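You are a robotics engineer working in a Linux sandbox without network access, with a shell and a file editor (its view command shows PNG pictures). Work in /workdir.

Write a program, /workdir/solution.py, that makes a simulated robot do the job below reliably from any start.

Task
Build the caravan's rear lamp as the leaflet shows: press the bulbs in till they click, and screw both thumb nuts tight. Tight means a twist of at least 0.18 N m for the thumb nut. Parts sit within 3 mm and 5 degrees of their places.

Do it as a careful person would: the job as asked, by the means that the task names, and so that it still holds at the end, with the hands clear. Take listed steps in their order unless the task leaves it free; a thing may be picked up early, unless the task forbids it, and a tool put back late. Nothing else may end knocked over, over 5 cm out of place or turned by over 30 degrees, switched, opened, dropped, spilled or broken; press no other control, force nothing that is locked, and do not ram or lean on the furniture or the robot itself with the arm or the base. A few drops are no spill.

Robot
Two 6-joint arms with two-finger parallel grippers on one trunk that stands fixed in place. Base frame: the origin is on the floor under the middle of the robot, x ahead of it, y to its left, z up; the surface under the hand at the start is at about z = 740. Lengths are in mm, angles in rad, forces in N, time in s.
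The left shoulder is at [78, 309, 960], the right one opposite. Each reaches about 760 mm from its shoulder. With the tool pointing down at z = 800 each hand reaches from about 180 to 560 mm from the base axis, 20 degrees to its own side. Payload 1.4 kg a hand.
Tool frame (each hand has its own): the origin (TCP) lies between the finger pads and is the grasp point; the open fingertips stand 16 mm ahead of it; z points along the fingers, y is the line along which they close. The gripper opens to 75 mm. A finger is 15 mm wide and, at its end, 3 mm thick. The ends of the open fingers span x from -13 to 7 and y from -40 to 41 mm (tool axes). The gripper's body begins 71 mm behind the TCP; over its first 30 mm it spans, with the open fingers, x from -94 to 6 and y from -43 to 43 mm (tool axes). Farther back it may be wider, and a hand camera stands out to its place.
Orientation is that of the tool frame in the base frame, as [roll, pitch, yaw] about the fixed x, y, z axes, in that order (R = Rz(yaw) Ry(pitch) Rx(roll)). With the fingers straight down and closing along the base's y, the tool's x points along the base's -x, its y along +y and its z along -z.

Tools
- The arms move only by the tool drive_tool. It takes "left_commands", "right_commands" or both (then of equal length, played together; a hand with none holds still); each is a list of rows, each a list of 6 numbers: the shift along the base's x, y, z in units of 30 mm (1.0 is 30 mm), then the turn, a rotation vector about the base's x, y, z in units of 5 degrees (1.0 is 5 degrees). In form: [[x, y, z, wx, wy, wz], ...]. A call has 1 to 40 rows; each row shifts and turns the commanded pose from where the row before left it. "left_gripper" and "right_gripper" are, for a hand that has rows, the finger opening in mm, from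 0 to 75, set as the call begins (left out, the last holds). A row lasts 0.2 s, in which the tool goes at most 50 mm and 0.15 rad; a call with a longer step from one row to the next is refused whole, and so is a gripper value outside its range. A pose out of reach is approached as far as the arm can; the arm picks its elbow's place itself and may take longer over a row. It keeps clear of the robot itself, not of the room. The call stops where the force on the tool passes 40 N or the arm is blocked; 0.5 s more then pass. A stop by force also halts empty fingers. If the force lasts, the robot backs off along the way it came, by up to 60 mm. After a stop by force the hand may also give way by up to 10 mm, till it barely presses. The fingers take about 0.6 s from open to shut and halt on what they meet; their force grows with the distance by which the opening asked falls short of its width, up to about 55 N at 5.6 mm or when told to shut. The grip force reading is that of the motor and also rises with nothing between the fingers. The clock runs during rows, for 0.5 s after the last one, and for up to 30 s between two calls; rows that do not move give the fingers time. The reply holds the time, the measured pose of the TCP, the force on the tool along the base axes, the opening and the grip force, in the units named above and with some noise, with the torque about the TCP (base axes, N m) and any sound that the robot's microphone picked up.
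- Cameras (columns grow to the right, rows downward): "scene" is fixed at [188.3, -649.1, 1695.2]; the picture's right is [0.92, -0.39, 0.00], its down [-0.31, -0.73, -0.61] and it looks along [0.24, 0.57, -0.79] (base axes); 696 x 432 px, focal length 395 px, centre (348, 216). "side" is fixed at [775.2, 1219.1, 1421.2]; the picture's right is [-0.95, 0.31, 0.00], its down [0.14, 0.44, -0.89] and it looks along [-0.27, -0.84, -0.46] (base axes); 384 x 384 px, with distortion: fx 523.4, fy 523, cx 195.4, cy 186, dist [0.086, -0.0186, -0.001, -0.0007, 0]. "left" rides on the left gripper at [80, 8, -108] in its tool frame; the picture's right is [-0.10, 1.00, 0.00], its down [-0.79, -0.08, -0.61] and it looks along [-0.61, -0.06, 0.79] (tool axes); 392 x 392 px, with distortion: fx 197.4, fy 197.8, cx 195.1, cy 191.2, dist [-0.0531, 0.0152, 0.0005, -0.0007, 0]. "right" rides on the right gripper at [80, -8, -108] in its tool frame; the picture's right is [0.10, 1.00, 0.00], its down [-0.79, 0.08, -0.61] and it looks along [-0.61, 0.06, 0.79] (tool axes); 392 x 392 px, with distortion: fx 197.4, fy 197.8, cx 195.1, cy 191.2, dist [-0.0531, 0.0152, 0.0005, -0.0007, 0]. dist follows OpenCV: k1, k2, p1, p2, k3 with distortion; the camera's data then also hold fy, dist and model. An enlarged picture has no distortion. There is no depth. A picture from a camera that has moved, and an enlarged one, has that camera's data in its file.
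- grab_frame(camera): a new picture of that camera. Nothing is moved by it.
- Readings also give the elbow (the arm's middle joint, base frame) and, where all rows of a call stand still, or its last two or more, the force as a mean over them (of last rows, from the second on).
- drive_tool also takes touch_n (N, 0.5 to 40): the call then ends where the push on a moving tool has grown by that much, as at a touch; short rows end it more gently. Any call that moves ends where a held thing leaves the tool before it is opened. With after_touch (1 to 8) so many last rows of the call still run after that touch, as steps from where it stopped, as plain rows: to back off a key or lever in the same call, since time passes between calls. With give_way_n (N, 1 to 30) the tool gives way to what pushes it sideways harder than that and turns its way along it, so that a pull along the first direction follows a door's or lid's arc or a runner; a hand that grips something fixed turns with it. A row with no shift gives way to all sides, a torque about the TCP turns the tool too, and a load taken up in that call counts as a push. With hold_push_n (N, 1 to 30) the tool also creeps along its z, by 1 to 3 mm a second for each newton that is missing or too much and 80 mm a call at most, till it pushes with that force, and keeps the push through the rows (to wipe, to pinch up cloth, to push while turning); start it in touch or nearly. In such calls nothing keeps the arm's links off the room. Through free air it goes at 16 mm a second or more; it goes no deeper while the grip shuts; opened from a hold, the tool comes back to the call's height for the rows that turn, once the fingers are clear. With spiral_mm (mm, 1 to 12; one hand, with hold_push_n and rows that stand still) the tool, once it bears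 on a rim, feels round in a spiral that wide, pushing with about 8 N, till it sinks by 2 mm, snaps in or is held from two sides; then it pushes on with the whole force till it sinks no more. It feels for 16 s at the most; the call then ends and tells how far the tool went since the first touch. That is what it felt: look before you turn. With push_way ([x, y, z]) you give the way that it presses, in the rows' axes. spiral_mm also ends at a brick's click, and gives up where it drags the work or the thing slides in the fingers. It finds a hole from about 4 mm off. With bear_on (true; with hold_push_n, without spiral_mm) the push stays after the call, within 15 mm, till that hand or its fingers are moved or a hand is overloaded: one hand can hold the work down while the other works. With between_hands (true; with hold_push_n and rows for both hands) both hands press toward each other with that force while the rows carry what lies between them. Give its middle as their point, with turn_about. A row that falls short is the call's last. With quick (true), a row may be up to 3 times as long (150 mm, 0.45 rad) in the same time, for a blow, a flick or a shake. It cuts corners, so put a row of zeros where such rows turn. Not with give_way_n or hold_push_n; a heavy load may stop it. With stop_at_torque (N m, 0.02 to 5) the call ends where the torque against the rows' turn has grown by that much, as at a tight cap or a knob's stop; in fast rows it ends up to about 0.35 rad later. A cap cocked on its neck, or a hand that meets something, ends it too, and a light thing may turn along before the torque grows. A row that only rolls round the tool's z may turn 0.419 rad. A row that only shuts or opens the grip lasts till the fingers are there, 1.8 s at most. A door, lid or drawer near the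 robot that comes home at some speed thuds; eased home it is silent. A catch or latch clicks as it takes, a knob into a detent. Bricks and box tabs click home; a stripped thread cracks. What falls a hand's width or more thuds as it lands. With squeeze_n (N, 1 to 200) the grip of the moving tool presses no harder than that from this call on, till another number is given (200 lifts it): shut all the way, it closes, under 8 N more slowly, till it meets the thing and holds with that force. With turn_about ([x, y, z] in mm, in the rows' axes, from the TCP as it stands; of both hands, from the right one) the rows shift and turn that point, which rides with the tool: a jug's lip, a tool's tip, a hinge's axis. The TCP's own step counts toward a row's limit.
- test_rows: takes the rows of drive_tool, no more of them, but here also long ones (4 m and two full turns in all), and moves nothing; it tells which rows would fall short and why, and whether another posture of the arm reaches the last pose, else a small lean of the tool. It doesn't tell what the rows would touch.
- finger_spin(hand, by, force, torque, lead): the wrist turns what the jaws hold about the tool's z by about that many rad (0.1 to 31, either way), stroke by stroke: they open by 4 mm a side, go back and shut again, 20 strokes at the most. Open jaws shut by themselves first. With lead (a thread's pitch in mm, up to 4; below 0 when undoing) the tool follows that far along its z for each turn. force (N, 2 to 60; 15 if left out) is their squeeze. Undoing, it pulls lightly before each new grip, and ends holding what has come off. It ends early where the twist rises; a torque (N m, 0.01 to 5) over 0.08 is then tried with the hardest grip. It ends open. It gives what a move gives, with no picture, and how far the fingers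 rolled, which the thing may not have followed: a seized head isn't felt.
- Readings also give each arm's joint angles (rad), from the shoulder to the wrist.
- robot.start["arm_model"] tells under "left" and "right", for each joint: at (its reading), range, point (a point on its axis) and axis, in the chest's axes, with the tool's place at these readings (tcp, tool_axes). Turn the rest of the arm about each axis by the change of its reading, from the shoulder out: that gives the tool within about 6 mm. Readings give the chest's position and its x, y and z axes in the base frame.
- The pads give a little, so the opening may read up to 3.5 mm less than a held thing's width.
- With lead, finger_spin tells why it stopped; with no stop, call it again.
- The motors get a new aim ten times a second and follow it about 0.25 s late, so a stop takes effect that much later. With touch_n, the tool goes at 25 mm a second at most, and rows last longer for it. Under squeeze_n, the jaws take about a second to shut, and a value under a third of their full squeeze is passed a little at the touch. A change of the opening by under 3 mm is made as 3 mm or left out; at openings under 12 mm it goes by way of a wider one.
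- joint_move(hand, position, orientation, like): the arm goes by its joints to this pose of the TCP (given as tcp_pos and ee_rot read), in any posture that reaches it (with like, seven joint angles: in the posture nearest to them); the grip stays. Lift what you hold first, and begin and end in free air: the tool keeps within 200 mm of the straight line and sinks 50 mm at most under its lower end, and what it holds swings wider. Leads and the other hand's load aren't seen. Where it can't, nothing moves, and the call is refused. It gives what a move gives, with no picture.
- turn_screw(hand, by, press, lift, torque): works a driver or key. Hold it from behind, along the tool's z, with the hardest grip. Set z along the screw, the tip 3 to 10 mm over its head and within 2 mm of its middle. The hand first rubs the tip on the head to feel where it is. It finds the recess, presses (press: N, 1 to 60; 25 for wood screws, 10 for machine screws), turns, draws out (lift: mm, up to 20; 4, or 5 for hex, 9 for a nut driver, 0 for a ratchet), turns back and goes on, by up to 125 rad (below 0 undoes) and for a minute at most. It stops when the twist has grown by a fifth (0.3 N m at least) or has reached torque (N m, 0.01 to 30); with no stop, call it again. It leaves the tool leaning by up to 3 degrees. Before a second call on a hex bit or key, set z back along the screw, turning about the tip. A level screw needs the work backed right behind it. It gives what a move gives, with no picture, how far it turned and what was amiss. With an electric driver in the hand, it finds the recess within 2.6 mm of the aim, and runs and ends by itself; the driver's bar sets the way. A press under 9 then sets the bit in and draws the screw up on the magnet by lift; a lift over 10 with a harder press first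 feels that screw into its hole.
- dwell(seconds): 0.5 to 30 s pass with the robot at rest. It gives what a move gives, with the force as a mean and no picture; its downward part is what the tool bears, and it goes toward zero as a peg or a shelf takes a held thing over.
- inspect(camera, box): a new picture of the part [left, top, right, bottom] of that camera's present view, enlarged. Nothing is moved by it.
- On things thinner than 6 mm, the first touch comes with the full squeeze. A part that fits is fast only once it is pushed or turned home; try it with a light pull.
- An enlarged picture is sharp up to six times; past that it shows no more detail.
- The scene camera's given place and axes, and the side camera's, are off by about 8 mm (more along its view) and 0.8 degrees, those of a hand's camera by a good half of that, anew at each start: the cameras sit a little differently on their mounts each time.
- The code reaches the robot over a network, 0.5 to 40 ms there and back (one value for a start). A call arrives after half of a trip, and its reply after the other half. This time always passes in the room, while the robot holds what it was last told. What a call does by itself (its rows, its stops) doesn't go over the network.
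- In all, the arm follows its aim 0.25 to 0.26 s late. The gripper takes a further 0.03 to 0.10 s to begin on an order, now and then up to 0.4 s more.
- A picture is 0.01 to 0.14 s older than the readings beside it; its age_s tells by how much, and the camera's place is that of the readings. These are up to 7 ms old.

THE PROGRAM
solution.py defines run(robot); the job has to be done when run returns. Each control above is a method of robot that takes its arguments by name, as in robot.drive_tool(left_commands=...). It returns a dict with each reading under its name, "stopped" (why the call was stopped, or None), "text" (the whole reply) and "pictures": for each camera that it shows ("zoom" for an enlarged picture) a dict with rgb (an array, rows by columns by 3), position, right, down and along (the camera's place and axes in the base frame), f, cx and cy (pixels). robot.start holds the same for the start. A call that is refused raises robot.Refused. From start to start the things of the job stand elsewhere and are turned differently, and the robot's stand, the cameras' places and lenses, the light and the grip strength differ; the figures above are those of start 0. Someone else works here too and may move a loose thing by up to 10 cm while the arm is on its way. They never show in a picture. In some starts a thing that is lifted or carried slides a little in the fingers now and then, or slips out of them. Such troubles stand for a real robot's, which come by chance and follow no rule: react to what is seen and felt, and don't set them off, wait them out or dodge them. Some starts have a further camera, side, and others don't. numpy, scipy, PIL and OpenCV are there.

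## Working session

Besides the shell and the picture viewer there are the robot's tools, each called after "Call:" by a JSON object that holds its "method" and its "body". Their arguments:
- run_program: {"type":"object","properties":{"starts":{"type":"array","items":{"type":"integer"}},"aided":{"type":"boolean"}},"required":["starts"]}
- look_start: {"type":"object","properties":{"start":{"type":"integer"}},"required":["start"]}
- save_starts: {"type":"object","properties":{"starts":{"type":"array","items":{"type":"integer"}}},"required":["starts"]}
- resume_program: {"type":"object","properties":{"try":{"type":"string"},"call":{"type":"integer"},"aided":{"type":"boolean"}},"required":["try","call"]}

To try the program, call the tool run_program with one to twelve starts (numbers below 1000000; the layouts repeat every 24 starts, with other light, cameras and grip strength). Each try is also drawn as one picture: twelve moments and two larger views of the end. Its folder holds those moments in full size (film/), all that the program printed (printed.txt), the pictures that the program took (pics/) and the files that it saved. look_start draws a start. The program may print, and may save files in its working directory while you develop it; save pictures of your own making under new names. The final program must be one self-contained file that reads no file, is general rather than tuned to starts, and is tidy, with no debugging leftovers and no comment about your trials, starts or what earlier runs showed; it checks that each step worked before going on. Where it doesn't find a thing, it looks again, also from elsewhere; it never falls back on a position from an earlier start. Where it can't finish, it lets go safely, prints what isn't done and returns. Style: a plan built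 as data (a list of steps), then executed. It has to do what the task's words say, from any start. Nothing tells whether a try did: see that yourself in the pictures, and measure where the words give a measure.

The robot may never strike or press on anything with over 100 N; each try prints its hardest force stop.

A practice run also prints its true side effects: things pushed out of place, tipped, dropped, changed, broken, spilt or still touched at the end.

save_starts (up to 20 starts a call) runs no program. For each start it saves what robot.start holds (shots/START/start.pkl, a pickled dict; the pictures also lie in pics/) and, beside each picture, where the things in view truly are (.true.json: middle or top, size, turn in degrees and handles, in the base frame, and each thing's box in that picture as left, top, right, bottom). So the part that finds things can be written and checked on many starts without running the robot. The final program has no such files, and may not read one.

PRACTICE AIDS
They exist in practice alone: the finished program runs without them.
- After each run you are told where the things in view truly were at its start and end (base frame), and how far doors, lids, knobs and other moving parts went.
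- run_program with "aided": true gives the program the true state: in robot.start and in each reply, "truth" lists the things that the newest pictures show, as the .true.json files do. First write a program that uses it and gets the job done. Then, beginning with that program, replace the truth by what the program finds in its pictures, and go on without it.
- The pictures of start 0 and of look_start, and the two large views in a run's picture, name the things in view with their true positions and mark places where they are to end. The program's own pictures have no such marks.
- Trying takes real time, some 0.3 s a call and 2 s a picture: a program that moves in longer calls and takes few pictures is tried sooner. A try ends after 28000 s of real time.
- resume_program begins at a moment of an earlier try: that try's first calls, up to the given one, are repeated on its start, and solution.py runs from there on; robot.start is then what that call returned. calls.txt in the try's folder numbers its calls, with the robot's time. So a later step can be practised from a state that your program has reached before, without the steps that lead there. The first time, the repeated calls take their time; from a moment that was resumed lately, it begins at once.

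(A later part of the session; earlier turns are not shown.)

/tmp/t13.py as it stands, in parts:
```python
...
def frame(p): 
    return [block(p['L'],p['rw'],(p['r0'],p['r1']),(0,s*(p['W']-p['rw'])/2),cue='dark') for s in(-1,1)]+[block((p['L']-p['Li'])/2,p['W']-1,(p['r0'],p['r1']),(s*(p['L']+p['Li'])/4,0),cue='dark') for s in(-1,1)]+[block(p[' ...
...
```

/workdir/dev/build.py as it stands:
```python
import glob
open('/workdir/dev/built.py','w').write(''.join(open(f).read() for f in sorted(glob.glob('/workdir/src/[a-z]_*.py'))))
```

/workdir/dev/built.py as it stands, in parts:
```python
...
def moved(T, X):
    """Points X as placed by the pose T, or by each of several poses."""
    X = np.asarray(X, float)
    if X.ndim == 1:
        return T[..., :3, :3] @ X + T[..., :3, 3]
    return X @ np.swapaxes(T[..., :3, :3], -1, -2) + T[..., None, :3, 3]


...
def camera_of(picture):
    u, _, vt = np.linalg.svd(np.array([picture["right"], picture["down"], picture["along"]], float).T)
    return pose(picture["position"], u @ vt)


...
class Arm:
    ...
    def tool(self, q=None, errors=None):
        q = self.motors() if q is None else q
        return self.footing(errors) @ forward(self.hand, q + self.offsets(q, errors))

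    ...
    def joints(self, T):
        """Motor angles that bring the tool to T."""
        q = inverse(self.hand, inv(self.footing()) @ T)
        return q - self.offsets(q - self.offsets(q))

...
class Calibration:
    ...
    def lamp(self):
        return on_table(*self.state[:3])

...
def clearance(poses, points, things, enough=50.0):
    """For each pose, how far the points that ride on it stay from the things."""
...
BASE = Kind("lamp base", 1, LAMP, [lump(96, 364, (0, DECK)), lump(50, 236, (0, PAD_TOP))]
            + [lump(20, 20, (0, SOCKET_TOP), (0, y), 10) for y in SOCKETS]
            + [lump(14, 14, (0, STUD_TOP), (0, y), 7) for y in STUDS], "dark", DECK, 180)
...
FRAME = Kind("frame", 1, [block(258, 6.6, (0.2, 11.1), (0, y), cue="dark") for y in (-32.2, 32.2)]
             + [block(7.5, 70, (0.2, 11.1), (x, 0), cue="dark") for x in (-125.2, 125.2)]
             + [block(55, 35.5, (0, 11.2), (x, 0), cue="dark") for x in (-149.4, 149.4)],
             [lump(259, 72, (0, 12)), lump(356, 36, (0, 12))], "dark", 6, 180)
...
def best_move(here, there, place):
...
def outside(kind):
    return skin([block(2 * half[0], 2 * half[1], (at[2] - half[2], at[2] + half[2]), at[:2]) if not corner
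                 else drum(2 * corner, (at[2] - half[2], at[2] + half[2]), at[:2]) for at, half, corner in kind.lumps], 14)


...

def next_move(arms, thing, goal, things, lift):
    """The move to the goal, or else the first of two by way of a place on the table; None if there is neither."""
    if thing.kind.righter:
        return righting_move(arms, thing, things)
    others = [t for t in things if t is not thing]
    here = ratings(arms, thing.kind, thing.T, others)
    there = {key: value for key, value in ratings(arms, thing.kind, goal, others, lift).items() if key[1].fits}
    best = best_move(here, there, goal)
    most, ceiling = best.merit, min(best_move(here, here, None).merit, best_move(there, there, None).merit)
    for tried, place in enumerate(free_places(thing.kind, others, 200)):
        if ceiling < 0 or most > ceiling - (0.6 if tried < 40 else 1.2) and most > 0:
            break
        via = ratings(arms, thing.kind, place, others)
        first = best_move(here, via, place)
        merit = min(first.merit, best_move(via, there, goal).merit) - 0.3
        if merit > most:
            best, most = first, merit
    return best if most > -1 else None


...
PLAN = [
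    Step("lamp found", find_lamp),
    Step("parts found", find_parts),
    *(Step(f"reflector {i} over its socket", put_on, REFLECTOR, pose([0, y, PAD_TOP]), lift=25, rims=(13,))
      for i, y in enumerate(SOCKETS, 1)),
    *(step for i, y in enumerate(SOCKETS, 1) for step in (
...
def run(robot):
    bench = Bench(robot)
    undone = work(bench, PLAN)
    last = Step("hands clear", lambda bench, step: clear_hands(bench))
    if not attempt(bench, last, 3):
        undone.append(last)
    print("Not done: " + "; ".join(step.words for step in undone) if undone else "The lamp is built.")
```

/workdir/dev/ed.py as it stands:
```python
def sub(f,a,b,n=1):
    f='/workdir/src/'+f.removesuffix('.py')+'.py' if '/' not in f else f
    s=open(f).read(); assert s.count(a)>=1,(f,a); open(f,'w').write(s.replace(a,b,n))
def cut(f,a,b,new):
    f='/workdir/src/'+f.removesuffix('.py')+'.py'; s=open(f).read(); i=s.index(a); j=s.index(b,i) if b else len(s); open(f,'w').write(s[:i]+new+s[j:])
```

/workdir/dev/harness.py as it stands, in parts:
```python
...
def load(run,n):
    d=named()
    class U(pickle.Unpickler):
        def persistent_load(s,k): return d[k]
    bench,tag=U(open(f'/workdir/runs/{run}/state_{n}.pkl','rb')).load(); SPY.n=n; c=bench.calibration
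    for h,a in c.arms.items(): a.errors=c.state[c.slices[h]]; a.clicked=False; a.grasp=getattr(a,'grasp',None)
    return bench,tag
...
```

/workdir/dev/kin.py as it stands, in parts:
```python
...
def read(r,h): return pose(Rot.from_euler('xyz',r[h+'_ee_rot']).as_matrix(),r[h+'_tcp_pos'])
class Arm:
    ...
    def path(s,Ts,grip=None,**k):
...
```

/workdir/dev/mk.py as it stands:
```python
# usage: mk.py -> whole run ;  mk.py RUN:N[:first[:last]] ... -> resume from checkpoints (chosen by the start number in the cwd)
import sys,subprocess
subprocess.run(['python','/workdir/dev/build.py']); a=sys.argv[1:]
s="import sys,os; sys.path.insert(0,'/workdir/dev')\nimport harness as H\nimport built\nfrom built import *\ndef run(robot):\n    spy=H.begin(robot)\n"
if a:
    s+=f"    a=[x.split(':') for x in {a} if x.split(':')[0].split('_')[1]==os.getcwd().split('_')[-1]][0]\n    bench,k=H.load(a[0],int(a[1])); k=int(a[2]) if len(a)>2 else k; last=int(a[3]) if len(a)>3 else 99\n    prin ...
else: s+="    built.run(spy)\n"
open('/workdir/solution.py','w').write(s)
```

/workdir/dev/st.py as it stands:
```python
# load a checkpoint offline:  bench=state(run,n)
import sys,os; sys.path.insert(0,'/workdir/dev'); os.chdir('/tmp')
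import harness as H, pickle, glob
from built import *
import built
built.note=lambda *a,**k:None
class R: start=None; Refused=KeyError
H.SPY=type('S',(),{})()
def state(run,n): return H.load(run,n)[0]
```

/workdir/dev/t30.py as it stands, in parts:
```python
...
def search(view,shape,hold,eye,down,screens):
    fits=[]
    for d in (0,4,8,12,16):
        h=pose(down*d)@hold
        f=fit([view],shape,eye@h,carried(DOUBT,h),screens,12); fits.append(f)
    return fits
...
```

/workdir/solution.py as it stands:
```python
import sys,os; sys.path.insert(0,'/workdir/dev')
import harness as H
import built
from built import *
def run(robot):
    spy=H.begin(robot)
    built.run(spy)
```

```bash
cd /workdir; n=$(tools/lg 057_start72 TROUBLE 60 | head -1 | sed 's/#\([0-9]*\).*/\1/'); tools/lg 057_start72 'move|INSERT|SLID|TROUBLE|gripped|pushed|reached|placed|STOPPED|HEARD' 170 | awk -v n=$n '{k=substr($1,2)+0; if (k>n-60 && k<n+110) print}' | cut -c1-170; for s in 73 79; do n=$(tools/lg 057_start$s 'TROUBLE frame' 60 | head -1 | sed 's/#\([0-9]*\).*/\1/'); echo "== $s $n"; tools/lg 057_start$s 'move|INSERT|load|SLID|TROUBLE|gripped|set down|SLIP|placed' 170 | awk -v n=$n '{k=substr($1,2)+0; if (k>n-50 && k<n+110) print}' | cut -c1-130; done
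```

```text
#460 730s reached [-1.  -0.8 -0.6]
#461 732s gripped 23.50 25.60
#472 750s move bulb [396.6 202.3 747.4] 1.30 left True 43 18.00 63.00
#481 773s reached [-0.7 -0.1 -1.3]
#482 775s gripped 23.80 27.30
#498 801s INSERT 0 [-0.9 -0.9 -2.6] 13 [-0.2, 1.9, 2.4] [ -0.9  29.2 -14.   68.2   5.1  -3.6]
#504 806s placed bulb 0.69 56 [-0.3  0.3  1.5]
#512 829s reached [-4.1 -0.6 -5.7]
#516 833s TROUBLE bulb 3 clicked home the bulb does not click
#574 906s reached [-2.  -0.6 -2.4]
#580 912s HEARD snap
#580 912s pushed 18 [-1.4 -1.1 -6.6] [-1.0, -1.4, 15.0] snap
#584 917s move bulb [ 531.9 -535.2  747.4] 1.79 right False 43 15.60 12.00
#592 934s reached [-0.2 -0.6  0.8]
#593 936s gripped 23.80 28.00
#604 952s move bulb [ 368.1 -237.2  747.4] 1.30 right True 43 18.00 63.00
#607 956s move bulb [ 359.3 -238.1  747.4] 1.30 right True 43 18.00 63.00
#613 964s reached [-1.   0.3 -1.1]
#614 966s gripped 23.80 27.10
== 73 968
#920 1436s set down [ 0.8  1.  -1.2]
#924 1440s move red lens [417.2 345.4 740. ] 2.36 left True 75 28.00 28.00
#933 1458s gripped 55.50 20.60
#936 1460s load red lens 0.91 153 [-0.3  0.   0.1 -0.1 -0.1  0.5] 0.92 0.91
#939 1468s load red lens 0.87 155 [-0.1  0.2 -0.1 -0.1 -0.   0.2] 0.86 0.93
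#951 1490s INSERT 0 [-0.1 -0.5 -0.8] 27 [-5.4, 3.3, 2.8] [-0.6 25.1 28.9 -4.7 -8.   1.7]
#957 1495s placed red lens 0.99 78 [-0.3 -0.9  1.3]
#957 1495s move frame [591.5  85.6 740. ] 1.97 left False 73 16.00 16.00
#966 1514s gripped 54.90 55.40
#968 1517s TROUBLE frame over the lenses the frame has slipped out of the fingers
#1018 1563s move frame [599.4  92.7 740. ] 2.58 left False 73 24.00 24.00
#1026 1580s gripped 54.90 55.00
#1029 1582s load frame 0.92 259 [-0.2 -0.3 -0.1 -0.4  0.3 -0. ] 0.75 0.93
#1031 1588s load frame 0.91 260 [-0.  0.  0.  0.  0. -0.] 0.91 0.93
#1033 1593s set down [-0.1 -1.  -0.1]
#1037 1597s move frame [ 328.9 -130.5  740. ] 2.10 left True 75 8.00 8.00
#1047 1613s SLIP OVER 0 [ 0.9 -2.2 10.2]
#1052 1620s SLIP OVER 1 [ 2.3 -2.  10.2]
#1065 1645s SLIP OVER -1 [ 2.3 -3.8 10.4]
#1076 1666s SLIP OVER 2 [ 2.7 -3.2 10.4]
== 79 733
#685 1126s load red lens 0.78 213 [ 0.2  1.5  0.   2.  -0.1 -3.6] 0.23 0.75
#687 1130s load red lens 0.77 205 [ 0.2 -0.1  0.1  0.4 -0.2 -0.8] 0.72 0.75
#689 1135s set down [0.8 0.4 0.1]
#693 1139s move red lens [ 367.  -468.8  740. ] 2.64 right True 75 0.00 0.00
#700 1153s gripped 55.40 25.60
#703 1155s load red lens 0.87 126 [ 0.   0.7 -0.4 -0.5 -0.3  0.1] 0.56 0.94
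#706 1161s load red lens 0.62 132 [-0.5 -1.9 -0.4  0.5 -0.2  1.2] 0.67 0.88
#713 1171s INSERT 0 [-0.5  0.4 -2.1] 27 [-1.1, 0.0, 3.6] [-1.  29.3  4.8  2.  -5.3  0.8]
#719 1176s placed red lens 0.96 165 [-0.3  0.4  0.1]
#719 1176s move frame [623.1 -44.2 740. ] 1.88 right False 73 26.00 26.00
#729 1198s gripped 55.20 52.80
#732 1201s load frame 0.90 258 [ 0.3 -0.3 -0.  -0.4 -0.4 -0.1] 0.87 0.94
#733 1205s TROUBLE frame over the lenses the frame has slipped out of the fingers
#783 1250s move frame [ 591.1 -222.4  740. ] 1.79 right True 75 16.00 16.00
#794 1272s SLIP OVER 0 [ 1.3 -0.7 10. ]
#807 1297s SLIP OVER 1 [-1.9  0.2 -0.9]
#808 1298s gripped 71.30 53.70
#811 1301s load frame 0.83 299 [ 0.3  0.   0.2 -0.9 -0.4 -0.9] 0.45 0.86
#814 1305s load frame 0.73 297 [ 0.  -0.   0.   0.   0.  -0.1] 0.73 0.84
#823 1318s INSERT 0 [ -2.   -1.9 -10. ] 54 [0.0, -0.2, 1.0] [-1.6 13.3 10.8  9.9  2.1 -1.1]
#824 1318s load frame 0.58 207 [ 0.4  0.  -0.  -0.   0.1  0.3] 0.59 0.84
#832 1330s INSERT 0 [-1.1  0.3 -0.4] 26 [-5.7, -2.9, 2.8] [-1.9 28.3 11.3 -4.6  8.6  0.4]
#838 1336s placed frame 0.77 159 [0.6 0.7 0.7]
#838 1336s move thumb nut [501.2 402.7 740. ] 2.22 left True 46 0.00 0.00
```

```bash
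cd /workdir && for d in runs/0{38,41,42,52,53,56,57}_start*; do r=$(basename $d); L=$(tools/lg $r 'move frame|slipped|SLID' 150 2>/dev/null); echo "$r tab:$(echo "$L" | grep -c 'move frame.* 73 ') side:$(echo "$L" | grep -c 'move frame.* 75 ') frameslip:$(echo "$L" | grep -c 'frame has slipped') otherslip:$(echo "$L" | grep slipped | grep -vc 'frame has') slid:$(echo "$L" | grep -c SLID)"; done | grep -v 'tab:0.*frameslip:0' ; tools/sh 057_start79 729 734 2>/dev/null | cut -c1-250; tools/sh 057_start73 966 969 | cut -c1-250; tools/sh 057_start72 512 517 | cut -c1-220
```

```text
038_start10 tab:1 side:2 frameslip:0 otherslip:0 slid:3
038_start31 tab:1 side:2 frameslip:0 otherslip:0 slid:2
038_start6 tab:1 side:2 frameslip:1 otherslip:0 slid:1
038_start8 tab:2 side:1 frameslip:0 otherslip:0 slid:0
041_start24 tab:1 side:3 frameslip:0 otherslip:0 slid:0
041_start25 tab:1 side:1 frameslip:0 otherslip:0 slid:0
041_start26 tab:1 side:1 frameslip:0 otherslip:0 slid:0
041_start27 tab:1 side:1 frameslip:0 otherslip:0 slid:0
041_start33 tab:1 side:1 frameslip:0 otherslip:0 slid:0
041_start35 tab:1 side:1 frameslip:0 otherslip:0 slid:0
042_start28 tab:1 side:1 frameslip:0 otherslip:0 slid:1
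042_start29 tab:1 side:1 frameslip:0 otherslip:2 slid:1
042_start49 tab:2 side:2 frameslip:1 otherslip:0 slid:0
042_start54 tab:2 side:1 frameslip:1 otherslip:0 slid:1
042_start56 tab:2 side:5 frameslip:1 otherslip:0 slid:1
042_start58 tab:2 side:1 frameslip:0 otherslip:0 slid:1
052_start18 tab:1 side:1 frameslip:0 otherslip:0 slid:0
052_start19 tab:1 side:1 frameslip:0 otherslip:0 slid:2
052_start21 tab:1 side:1 frameslip:0 otherslip:0 slid:0
052_start22 tab:1 side:1 frameslip:0 otherslip:0 slid:0
052_start23 tab:1 side:1 frameslip:0 otherslip:0 slid:0
053_start36 tab:1 side:1 frameslip:0 otherslip:0 slid:0
053_start37 tab:1 side:1 frameslip:0 otherslip:0 slid:0
053_start42 tab:1 side:1 frameslip:0 otherslip:1 slid:0
053_start46 tab:1 side:1 frameslip:0 otherslip:0 slid:0
056_start57 tab:1 side:1 frameslip:0 otherslip:0 slid:1
056_start60 tab:1 side:3 frameslip:0 otherslip:0 slid:0
056_start62 tab:1 side:1 frameslip:0 otherslip:0 slid:0
056_start63 tab:1 side:2 frameslip:0 otherslip:0 slid:0
056_start66 tab:1 side:1 frameslip:0 otherslip:0 slid:0
056_start68 tab:2 side:1 frameslip:0 otherslip:0 slid:1
057_start72 tab:1 side:1 frameslip:0 otherslip:0 slid:0
057_start73 tab:2 side:1 frameslip:1 otherslip:0 slid:1
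057_start74 tab:1 side:1 frameslip:0 otherslip:0 slid:0
057_start75 tab:1 side:1 frameslip:0 otherslip:0 slid:0
057_start76 tab:1 side:1 frameslip:0 otherslip:3 slid:0
057_start77 tab:1 side:1 frameslip:0 otherslip:0 slid:0
057_start78 tab:1 side:1 frameslip:0 otherslip:0 slid:1
057_start79 tab:1 side:1 frameslip:1 otherslip:0 slid:2
#729 1198s gripped 55.20 52.80
#732 1201s load frame 0.90 258 [ 0.3 -0.3 -0.  -0.4 -0.4 -0.1] 0.87 0.94
#733 1205s STOPPED row 10 (right hand): the held thing left the tool
#733 1205s TROUBLE frame over the lenses the frame has slipped out of the fingers
#966 1514s gripped 54.90 55.40
#968 1517s STOPPED row 4 (left hand): the held thing left the tool
#968 1517s TROUBLE frame over the lenses the frame has slipped out of the fingers
#512 829s reached [-4.1 -0.6 -5.7]
#516 833s TROUBLE bulb 3 clicked home the bulb does not click
```

```bash
cd /workdir && cat > /tmp/t9.py <<'E'
exec(open('/workdir/dev/st.py').read())
import subprocess,re
out=[]
for d in sorted(glob.glob('/workdir/runs/0[345]*_start*')):
    r=os.path.basename(d)
    if r[:3] not in ('038','041','042','052','053','056','057'): continue
    L=subprocess.run(['tools/lg',r,'move|slipped|load frame|reached|set down|gripped','200'],capture_output=True,text=True,cwd='/workdir').stdout.splitlines()
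    for i,l in enumerate(L):
        if re.search('move frame.* 73 ',l):
            j=i+1
            while j<len(L) and ' move ' not in L[j]: j+=1
            seg=L[i:j]
            if not any('gripped' in s for s in seg): continue
            slip=any('slipped' in s for s in seg)
            reach=[s for s in seg if 'reached' in s][0].split('reached')[1]
            ld=[s for s in seg if 'load frame' in s]
            tip=None
            if ld:
                f=glob.glob(f"{d}/o/{int(ld[0].split()[0][1:]):04d}_load.pkl")
                if f:
                    name,(view,guess,found,hold,tool,screens)=pickle.load(open(f[0],'rb'))
                    h=hold@inv(guess)@found
                    tip=moved(inv(h),np.array([[-10,0,16],[5,0,16.]]))[:,1:].round(1).tolist()
            out.append((slip,r[2:],l.split()[-2],reach,tip,[s.split('gripped')[1] for s in seg if 'gripped' in s][0]))
for o in sorted(out,key=lambda o:(not o[0],o[4] and min(o[4][0][1],o[4][1][1]) or 0)): print(*o)
E
python /tmp/t9.py 2>&1 | cut -c1-130
```

```text
True 7_start73 16.00  [ 0.9  0.  -0.9] None  54.90 55.40
True 2_start56 30.00  [ 0.3 -0.1 -1. ] [[-4.4, 7.9], [8.6, 0.5]]  55.10 53.10
True 7_start79 26.00  [-0.6  1.2 -1.9] [[-11.5, 8.3], [2.0, 1.9]]  55.20 52.80
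True 2_start54 38.00  [-0.5  0.3 -1. ] [[-3.9, 11.3], [7.9, 2.0]]  55.00 55.10
False 8_start6 4.00  [ 0.9 -0.5  0.2] [[-0.6, -0.3], [-15.2, 2.9]]  55.40 55.10 [-0.   0.2  0. ]
False 2_start22 40.00  [ 0.1  0.8 -1.8] [[-3.3, 10.1], [8.3, 0.6]]  55.10 51.00
False 6_start57 40.00  [1.2 0.1 0.1] [[-5.5, 11.3], [5.9, 1.6]]  55.20 52.50
False 2_start56 28.00  [1.8 0.1 0.4] [[-9.8, 8.7], [3.5, 1.7]]  55.10 52.90
False 6_start66 32.00  [-0.7 -0.4  0. ] [[-11.8, 9.5], [1.0, 1.7]]  55.00 58.00
False 7_start76 26.00  [ 0.3 -0.3 -0.1] [[-5.2, 8.4], [8.3, 1.8]]  55.30 51.00
False 1_start25 20.00  [ 0.5  0.  -0.9] [[-8.3, 7.1], [5.9, 2.0]]  55.10 54.90 [ 0.8 -0.1 -0.2]
False 7_start78 38.00  [-0.4 -0.9 -1. ] [[-4.3, 11.4], [7.6, 2.2]]  54.90 55.40
False 2_start58 46.00  [-0.7 -0.9 -0.7] [[-4.6, 12.9], [6.0, 2.3]]  54.90 55.80
False 1_start33 24.00  [0.3 0.8 0.3] [[-8.9, 8.6], [4.8, 2.6]]  55.10 52.30 [-0.1 -0.  -0.1]
False 7_start74 38.00  [1.1 1.6 1.6] [[-9.3, 12.1], [2.5, 2.8]]  55.10 58.60
False 8_start8 32.00  [-0.6  0.9 -0.5] [[-8.2, 11.1], [4.6, 3.2]]  55.00 53.30 [-0.2 -0.2 -0. ]
False 3_start37 32.00  [ 0.1 -0.6  1.7] [[-12.7, 11.1], [0.1, 3.2]]  55.10 55.30
False 6_start68 26.00  [0.6 0.3 0.9] [[-5.3, 9.8], [8.2, 3.2]]  55.00 55.30
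False 2_start29 24.00  [-0.7 -0.5 -1. ] [[-3.4, 9.3], [10.3, 3.3]]  55.00 55.00
False 6_start63 24.00  [ 0.1 -0.1  1.2] [[-8.8, 9.3], [5.0, 3.3]]  54.90 55.30
False 2_start49 20.00  [ 0.4 -0.7  0.8] [[-8.9, 8.5], [5.2, 3.5]]  55.10 55.20
False 1_start24 34.00  [0.3 1.2 0.3] [[-12.6, 12.0], [-0.2, 3.6]]  55.00 55.50 [-0.  -0.3  0.1]
False 1_start35 28.00  [ 1.2 -0.5  2.1] [[-5.3, 10.6], [7.9, 3.6]]  55.10 58.30 [ 0.  0. -0.]
False 2_start21 20.00  [-0.1 -1.   0.5] [[-8.1, 8.7], [6.1, 3.6]]  55.00 58.50
False 2_start49 16.00  [-0.7  0.9  0.7] [[-12.2, 8.2], [2.1, 3.7]]  55.40 54.50
False 7_start72 34.00  [0.3 1.2 0.7] [[-4.2, 12.1], [8.3, 3.8]]  55.10 54.70
False 1_start27 28.00  [ 0.5 -0.2  2. ] [[-9.2, 11.0], [4.0, 3.9]]  55.10 52.60 [-0.2  0.1 -0. ]
False 3_start42 24.00  [1.1 0.1 2.8] [[-12.2, 9.6], [1.7, 3.9]]  55.10 57.70
False 7_start75 30.00  [-0.4 -0.3  1.8] [[-12.0, 11.4], [1.0, 3.9]]  55.00 53.40
False 2_start18 26.00  [-0.4  0.6  0.1] [[-11.7, 10.5], [1.8, 4.0]]  54.90 58.20
False 2_start23 26.00  [-0.1 -0.2  1.9] [[-12.5, 10.6], [1.0, 4.0]]  55.10 51.80
False 7_start73 24.00  [0.4 0.  0.5] [[-8.8, 10.0], [4.9, 4.0]]  54.90 55.00
False 8_start10 32.00  [0.1 0.3 0.9] [[-9.3, 12.1], [3.5, 4.2]]  55.00 56.10 [ 0.2 -0.3  0.4]
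False 1_start26 38.00  [ 0.2 -1.   1.2] [[-4.6, 13.5], [7.3, 4.3]]  55.20 58.90 [ 0.1  0.2 -0.1]
False 8_start31 28.00  [ 0.8 -0.9  0.4] [[-9.0, 11.3], [4.3, 4.4]]  55.00 53.80 [ 0.4  0.3 -0.6]
False 2_start28 26.00  [-0.2 -0.3  0.3] [[-4.5, 11.1], [9.1, 4.6]]  54.90 51.20
False 3_start36 24.00  [-0.1  0.8  1. ] [[-8.1, 10.8], [5.6, 4.8]]  54.90 58.20
False 7_start77 24.00  [ 1.  -0.8  0.1] [[-5.6, 10.9], [8.1, 4.8]]  54.90 55.00
False 3_start46 42.00  [ 0.2 -0.5  2.4] [[-8.6, 15.1], [2.5, 5.0]]  55.00 51.30
False 6_start62 38.00  [ 0.1 -0.7  1.5] [[-4.7, 14.2], [7.2, 5.0]]  54.80 59.60
False 2_start54 16.00  [-1.1 -0.9 -0.2] [[-3.4, 9.2], [11.1, 5.4]]  55.00 55.20
False 6_start60 24.00  [0.9 0.  1.3] [[-9.6, 11.7], [4.1, 5.7]]  54.90 58.00
False 2_start19 40.00  [1.3 0.9 3.9] [[-13.3, 17.0], [-1.8, 7.3]]  54.90 50.50
```

```bash
cd /workdir && cat > /tmp/t10.py <<'E'
import subprocess,re,glob,os
for d in sorted(glob.glob('/workdir/runs/0[2345]*_start*')):
    r=os.path.basename(d)
    if int(r[:3])<27: continue
    L=subprocess.run(['tools/lg',r,'move|slipped|gripped|INSERT','200'],capture_output=True,text=True,cwd='/workdir').stdout.splitlines()
    for i,l in enumerate(L):
        if 'slipped' in l:
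            g=[x for x in L[:i] if 'gripped' in x]; m=[x for x in L[:i] if ' move ' in x]; nx=[x for x in L[i:] if ' move ' in x]
            if not g or not m: continue
            t=lambda x:int(x.split()[1][:-1])
            pos=lambda x:re.search(r'\[.*?\]',x).group(0)
            print(r,t(l)-t(g[-1]),'s',' '.join(m[-1].split('move')[1].split('[')[0].split()),pos(m[-1]),m[-1].split(']')[1].split()[1:4],'->',nx and pos(nx[0]))
E
python /tmp/t10.py | cut -c1-150
```

```text
029_start5 4 s white lens [652.  569.4 740. ] ['left', 'False', '75'] -> [683.2 560.1 740. ]
029_start5 3 s thumb nut [393.1 370.8 740. ] ['left', 'True', '46'] -> [394.5 372.4 740. ]
029_start7 2 s thumb nut [501.2 402.7 740. ] ['left', 'True', '46'] -> [509.1 443.5 740. ]
038_start6 14 s frame [663.3  70.5 740. ] ['right', 'False', '60'] -> [562.6 -38.9 740. ]
042_start29 2 s bulb [ 534.5 -105.8  747.4] ['right', 'True', '43'] -> [ 532.8 -109.8  747.4]
042_start29 4 s white lens [387.  436.8 740. ] ['left', 'True', '75'] -> [384.5 438.8 740. ]
042_start49 6 s frame [582.9 401.6 740. ] ['left', 'True', '75'] -> [578.8 181.3 740. ]
042_start54 6 s frame [662.8  71.5 740. ] ['right', 'False', '73'] -> [614.9  18.  740. ]
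042_start56 5 s frame [650.  103.6 740. ] ['left', 'False', '73'] -> [631.7 119.3 740. ]
053_start42 6 s orange lens [ 459.1 -257.3  740. ] ['right', 'False', '75'] -> [ 485.7 -221.8  740. ]
055_start44 6 s orange lens [269.9  24.7 740. ] ['left', 'True', '75'] -> [245.6 -24.9 740. ]
057_start73 3 s frame [591.5  85.6 740. ] ['left', 'False', '73'] -> [599.4  92.7 740. ]
057_start76 3 s reflector [713.6 449.9 740. ] ['left', 'False', '64'] -> [707.9 439.6 740. ]
057_start76 10 s white lens [578.9 250.3 740. ] ['left', 'False', '75'] -> [ 317.1 -234.2  740. ]
057_start76 3 s thumb nut [464.6 310.8 740. ] ['left', 'True', '46'] -> [482.4 342.5 740. ]
057_start79 7 s frame [623.1 -44.2 740. ] ['right', 'False', '73'] -> [ 591.1 -222.4  740. ]
```

```bash
cd /workdir && PYTHONPATH=dev python - <<'E'
from ed import *
sub('h_grasps','''def next_move(arms, thing, goal, things, lift):
''','''def crosses_lamp(move, thing, things):
    """Whether the move would carry the thing over the lamp, where a slip does most harm."""
    way = move.arm.tool(np.linspace(*move.arm.joints(np.array([thing.T @ move.take, move.place @ move.put])), 12))
    shadow = (way @ inv(move.take))[1:-1]
    shadow[:, 2, 3] = thing.T[2, 3]
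    return clearance(shadow, outside(thing.kind), [t for t in things if t.kind is BASE]).min() < 0


def next_move(arms, thing, goal, things, lift):
''')
sub('h_grasps','''        merit = min(first.merit, best_move(via, there, goal).merit) - 0.3
        if merit > most:
''','''        merit = min(first.merit, best_move(via, there, goal).merit) - 0.3
        if merit > max(most, 0) and crosses_lamp(first, thing, others):
            merit = max(merit - 0.7, merit / 10)
        if merit > most:
''')
E
python dev/build.py; cat > /tmp/t11.py <<'E'
exec(open('/workdir/dev/st.py').read())
import time,subprocess,re
real=built.crosses_lamp
for r in ['057_start72','057_start73','057_start74','057_start75','057_start76','057_start77','057_start78','057_start79','056_start60','056_start62','056_start66']:
    L=subprocess.run(['tools/lg',r,'move frame','200'],capture_output=True,text=True,cwd='/workdir').stdout.splitlines()
    n=int(L[0].split()[0][1:]); b=state(r,n); f=[t for t in b.things if t.kind is FRAME][0]; st=PLAN[18]
    o=[]
    for fn in (lambda *a:False, real):
        built.crosses_lamp=fn; t=time.time()
        m=next_move(b.arms,f,b.lamp.T@st.seat,b.things,st.lift)
        o.append((m.place[:2,3].round().tolist(),round(float(m.merit),2),bool(real(m,f,b.things)),round(time.time()-t)))
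    print(r,f.T[:2,3].round(),*o)
E
python /tmp/t11.py
```

```text
057_start72 [670. -34.] ([308.0, -24.0], 2.41, True, 2) ([396.0, -472.0], 2.41, False, 2)
057_start73 [591.  86.] ([355.0, -96.0], 2.61, True, 2) ([525.0, 436.0], 2.61, False, 2)
057_start74 [666. 250.] ([479.0, 421.0], 2.43, True, 2) ([389.0, 258.0], 2.43, True, 3)
057_start75 [611. -10.] ([495.0, 317.0], 2.54, False, 2) ([405.0, 318.0], 1.81, False, 2)
057_start76 [609. -31.] ([371.0, 111.0], 2.54, True, 2) ([556.0, 398.0], 2.54, False, 3)
057_start77 [625. 140.] ([370.0, -121.0], 2.32, True, 2) ([556.0, 473.0], 2.52, False, 2)
057_start78 [663.  71.] ([433.0, -139.0], 1.6, True, 2) ([357.0, 322.0], 1.6, True, 3)
057_start79 [623. -44.] ([311.0, 96.0], 2.29, True, 2) ([382.0, 432.0], 2.17, False, 2)
056_start60 [616.  89.] ([313.0, 19.0], 2.58, True, 2) ([451.0, 471.0], 2.58, False, 2)
056_start62 [673.  46.] ([363.0, -353.0], 1.97, True, 2) ([594.0, 377.0], 2.15, False, 2)
056_start66 [626.  11.] ([336.0, -334.0], 2.53, True, 2) ([411.0, 470.0], 1.92, False, 2)
```

```bash
cd /workdir && ls runs/056_start60 runs/056_start60/film | head -40; ls runs/056_start60/pics | wc -l; ls runs/056_start60/pics | head -5; ls runs/056_start60/o | grep survey; ls shots; sed -n 1,60p dev/harness.py | grep -n "shots\|survey" 
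```

```text
runs/056_start60:
calls.log
calls.txt
film
film.png
log.txt
o
pics
printed.txt
solution.py
state_1025.pkl
state_1060.pkl
state_1131.pkl
state_114.pkl
state_1158.pkl
state_1233.pkl
state_1242.pkl
state_163.pkl
state_205.pkl
state_230.pkl
state_265.pkl
state_312.pkl
state_400.pkl
state_439.pkl
state_456.pkl
state_506.pkl
state_525.pkl
state_582.pkl
state_598.pkl
state_685.pkl
state_703.pkl
state_761.pkl
state_791.pkl
state_823.pkl
state_851.pkl

runs/056_start60/film:
00_0s.png
01_68s.png
02_121s.png
512
000_left.json
000_left.png
000_right.json
000_right.png
000_scene.json
0
1
10
11
2
3
4
5
6
7
8
9
19:def note(*a,show=None,keep=None,shots=None,raw=None):
23:    if shots and a[1]:
24:        for s in shots:
26:        pickle.dump(shots,open(f'shots_{SPY.n}.pkl','wb'))
```

```bash
cd /workdir && cat > /tmp/t12.py <<'E'
import json,glob,numpy as np,cv2
runs={12:'056_start60',13:'053_start37',14:'056_start62',15:'056_start63',16:'043_start16',17:'043_start17',18:'056_start66',19:'052_start19',20:'056_start68',21:'052_start21',22:'052_start22',23:'052_start23'}
tiles=[]
for lay,r in runs.items():
    best=None
    for f in sorted(glob.glob(f'/workdir/runs/{r}/pics/*.json'))[:260]:
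        j=json.load(open(f))
        if 'right' not in j or 'true' in f: continue
        R=np.array([j['right'],j['down'],j['along']]); p=np.array(j['position'])
        # plane of the leaflet
        U,V=np.meshgrid(np.linspace(420,-320,520),np.linspace(330,0,230))
        X=np.stack([735+V*np.cos(np.radians(55)),U,740+V*np.sin(np.radians(55))],-1)
        C=(X-p)@R.T
        if C[...,2].min()<30: continue
        im=cv2.imread(f[:-5]+'.png'); px=(C[...,:2]/C[...,2:]*j['f']+[j['cx'],j['cy']]).astype(np.float32)
        ins=((px>0)&(px<im.shape[1::-1])).all(-1)
        s=ins[40:200,100:420].mean()**4*j['f']/C[...,2].mean()
        if best is None or s>best[0]: best=s,cv2.remap(im,px,None,cv2.INTER_AREA),f
    t=best[1]; cv2.putText(t,str(lay),(4,22),0,0.8,(0,0,255),2); tiles.append(t)
cv2.imwrite('/tmp/leaf.png',np.vstack([np.hstack(tiles[i:i+3]) for i in range(0,12,3)]))
E
python /tmp/t12.py
```

```text
(no output)
```

View /tmp/leaf.png

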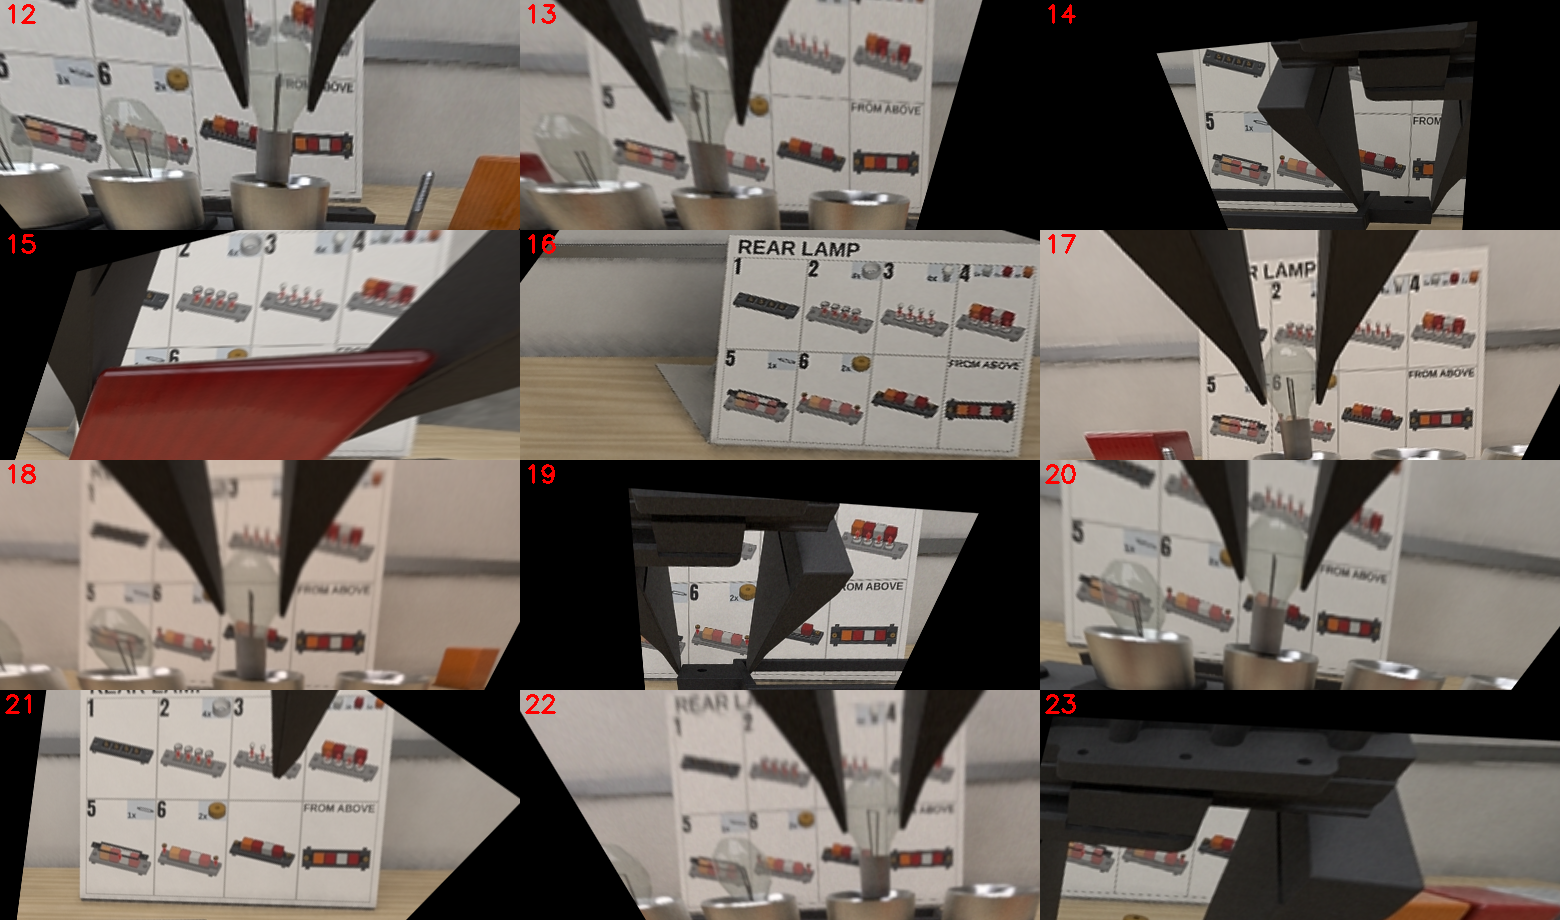

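```bash
cd /workdir && python dev/mk.py
```

```text
(no output)
```

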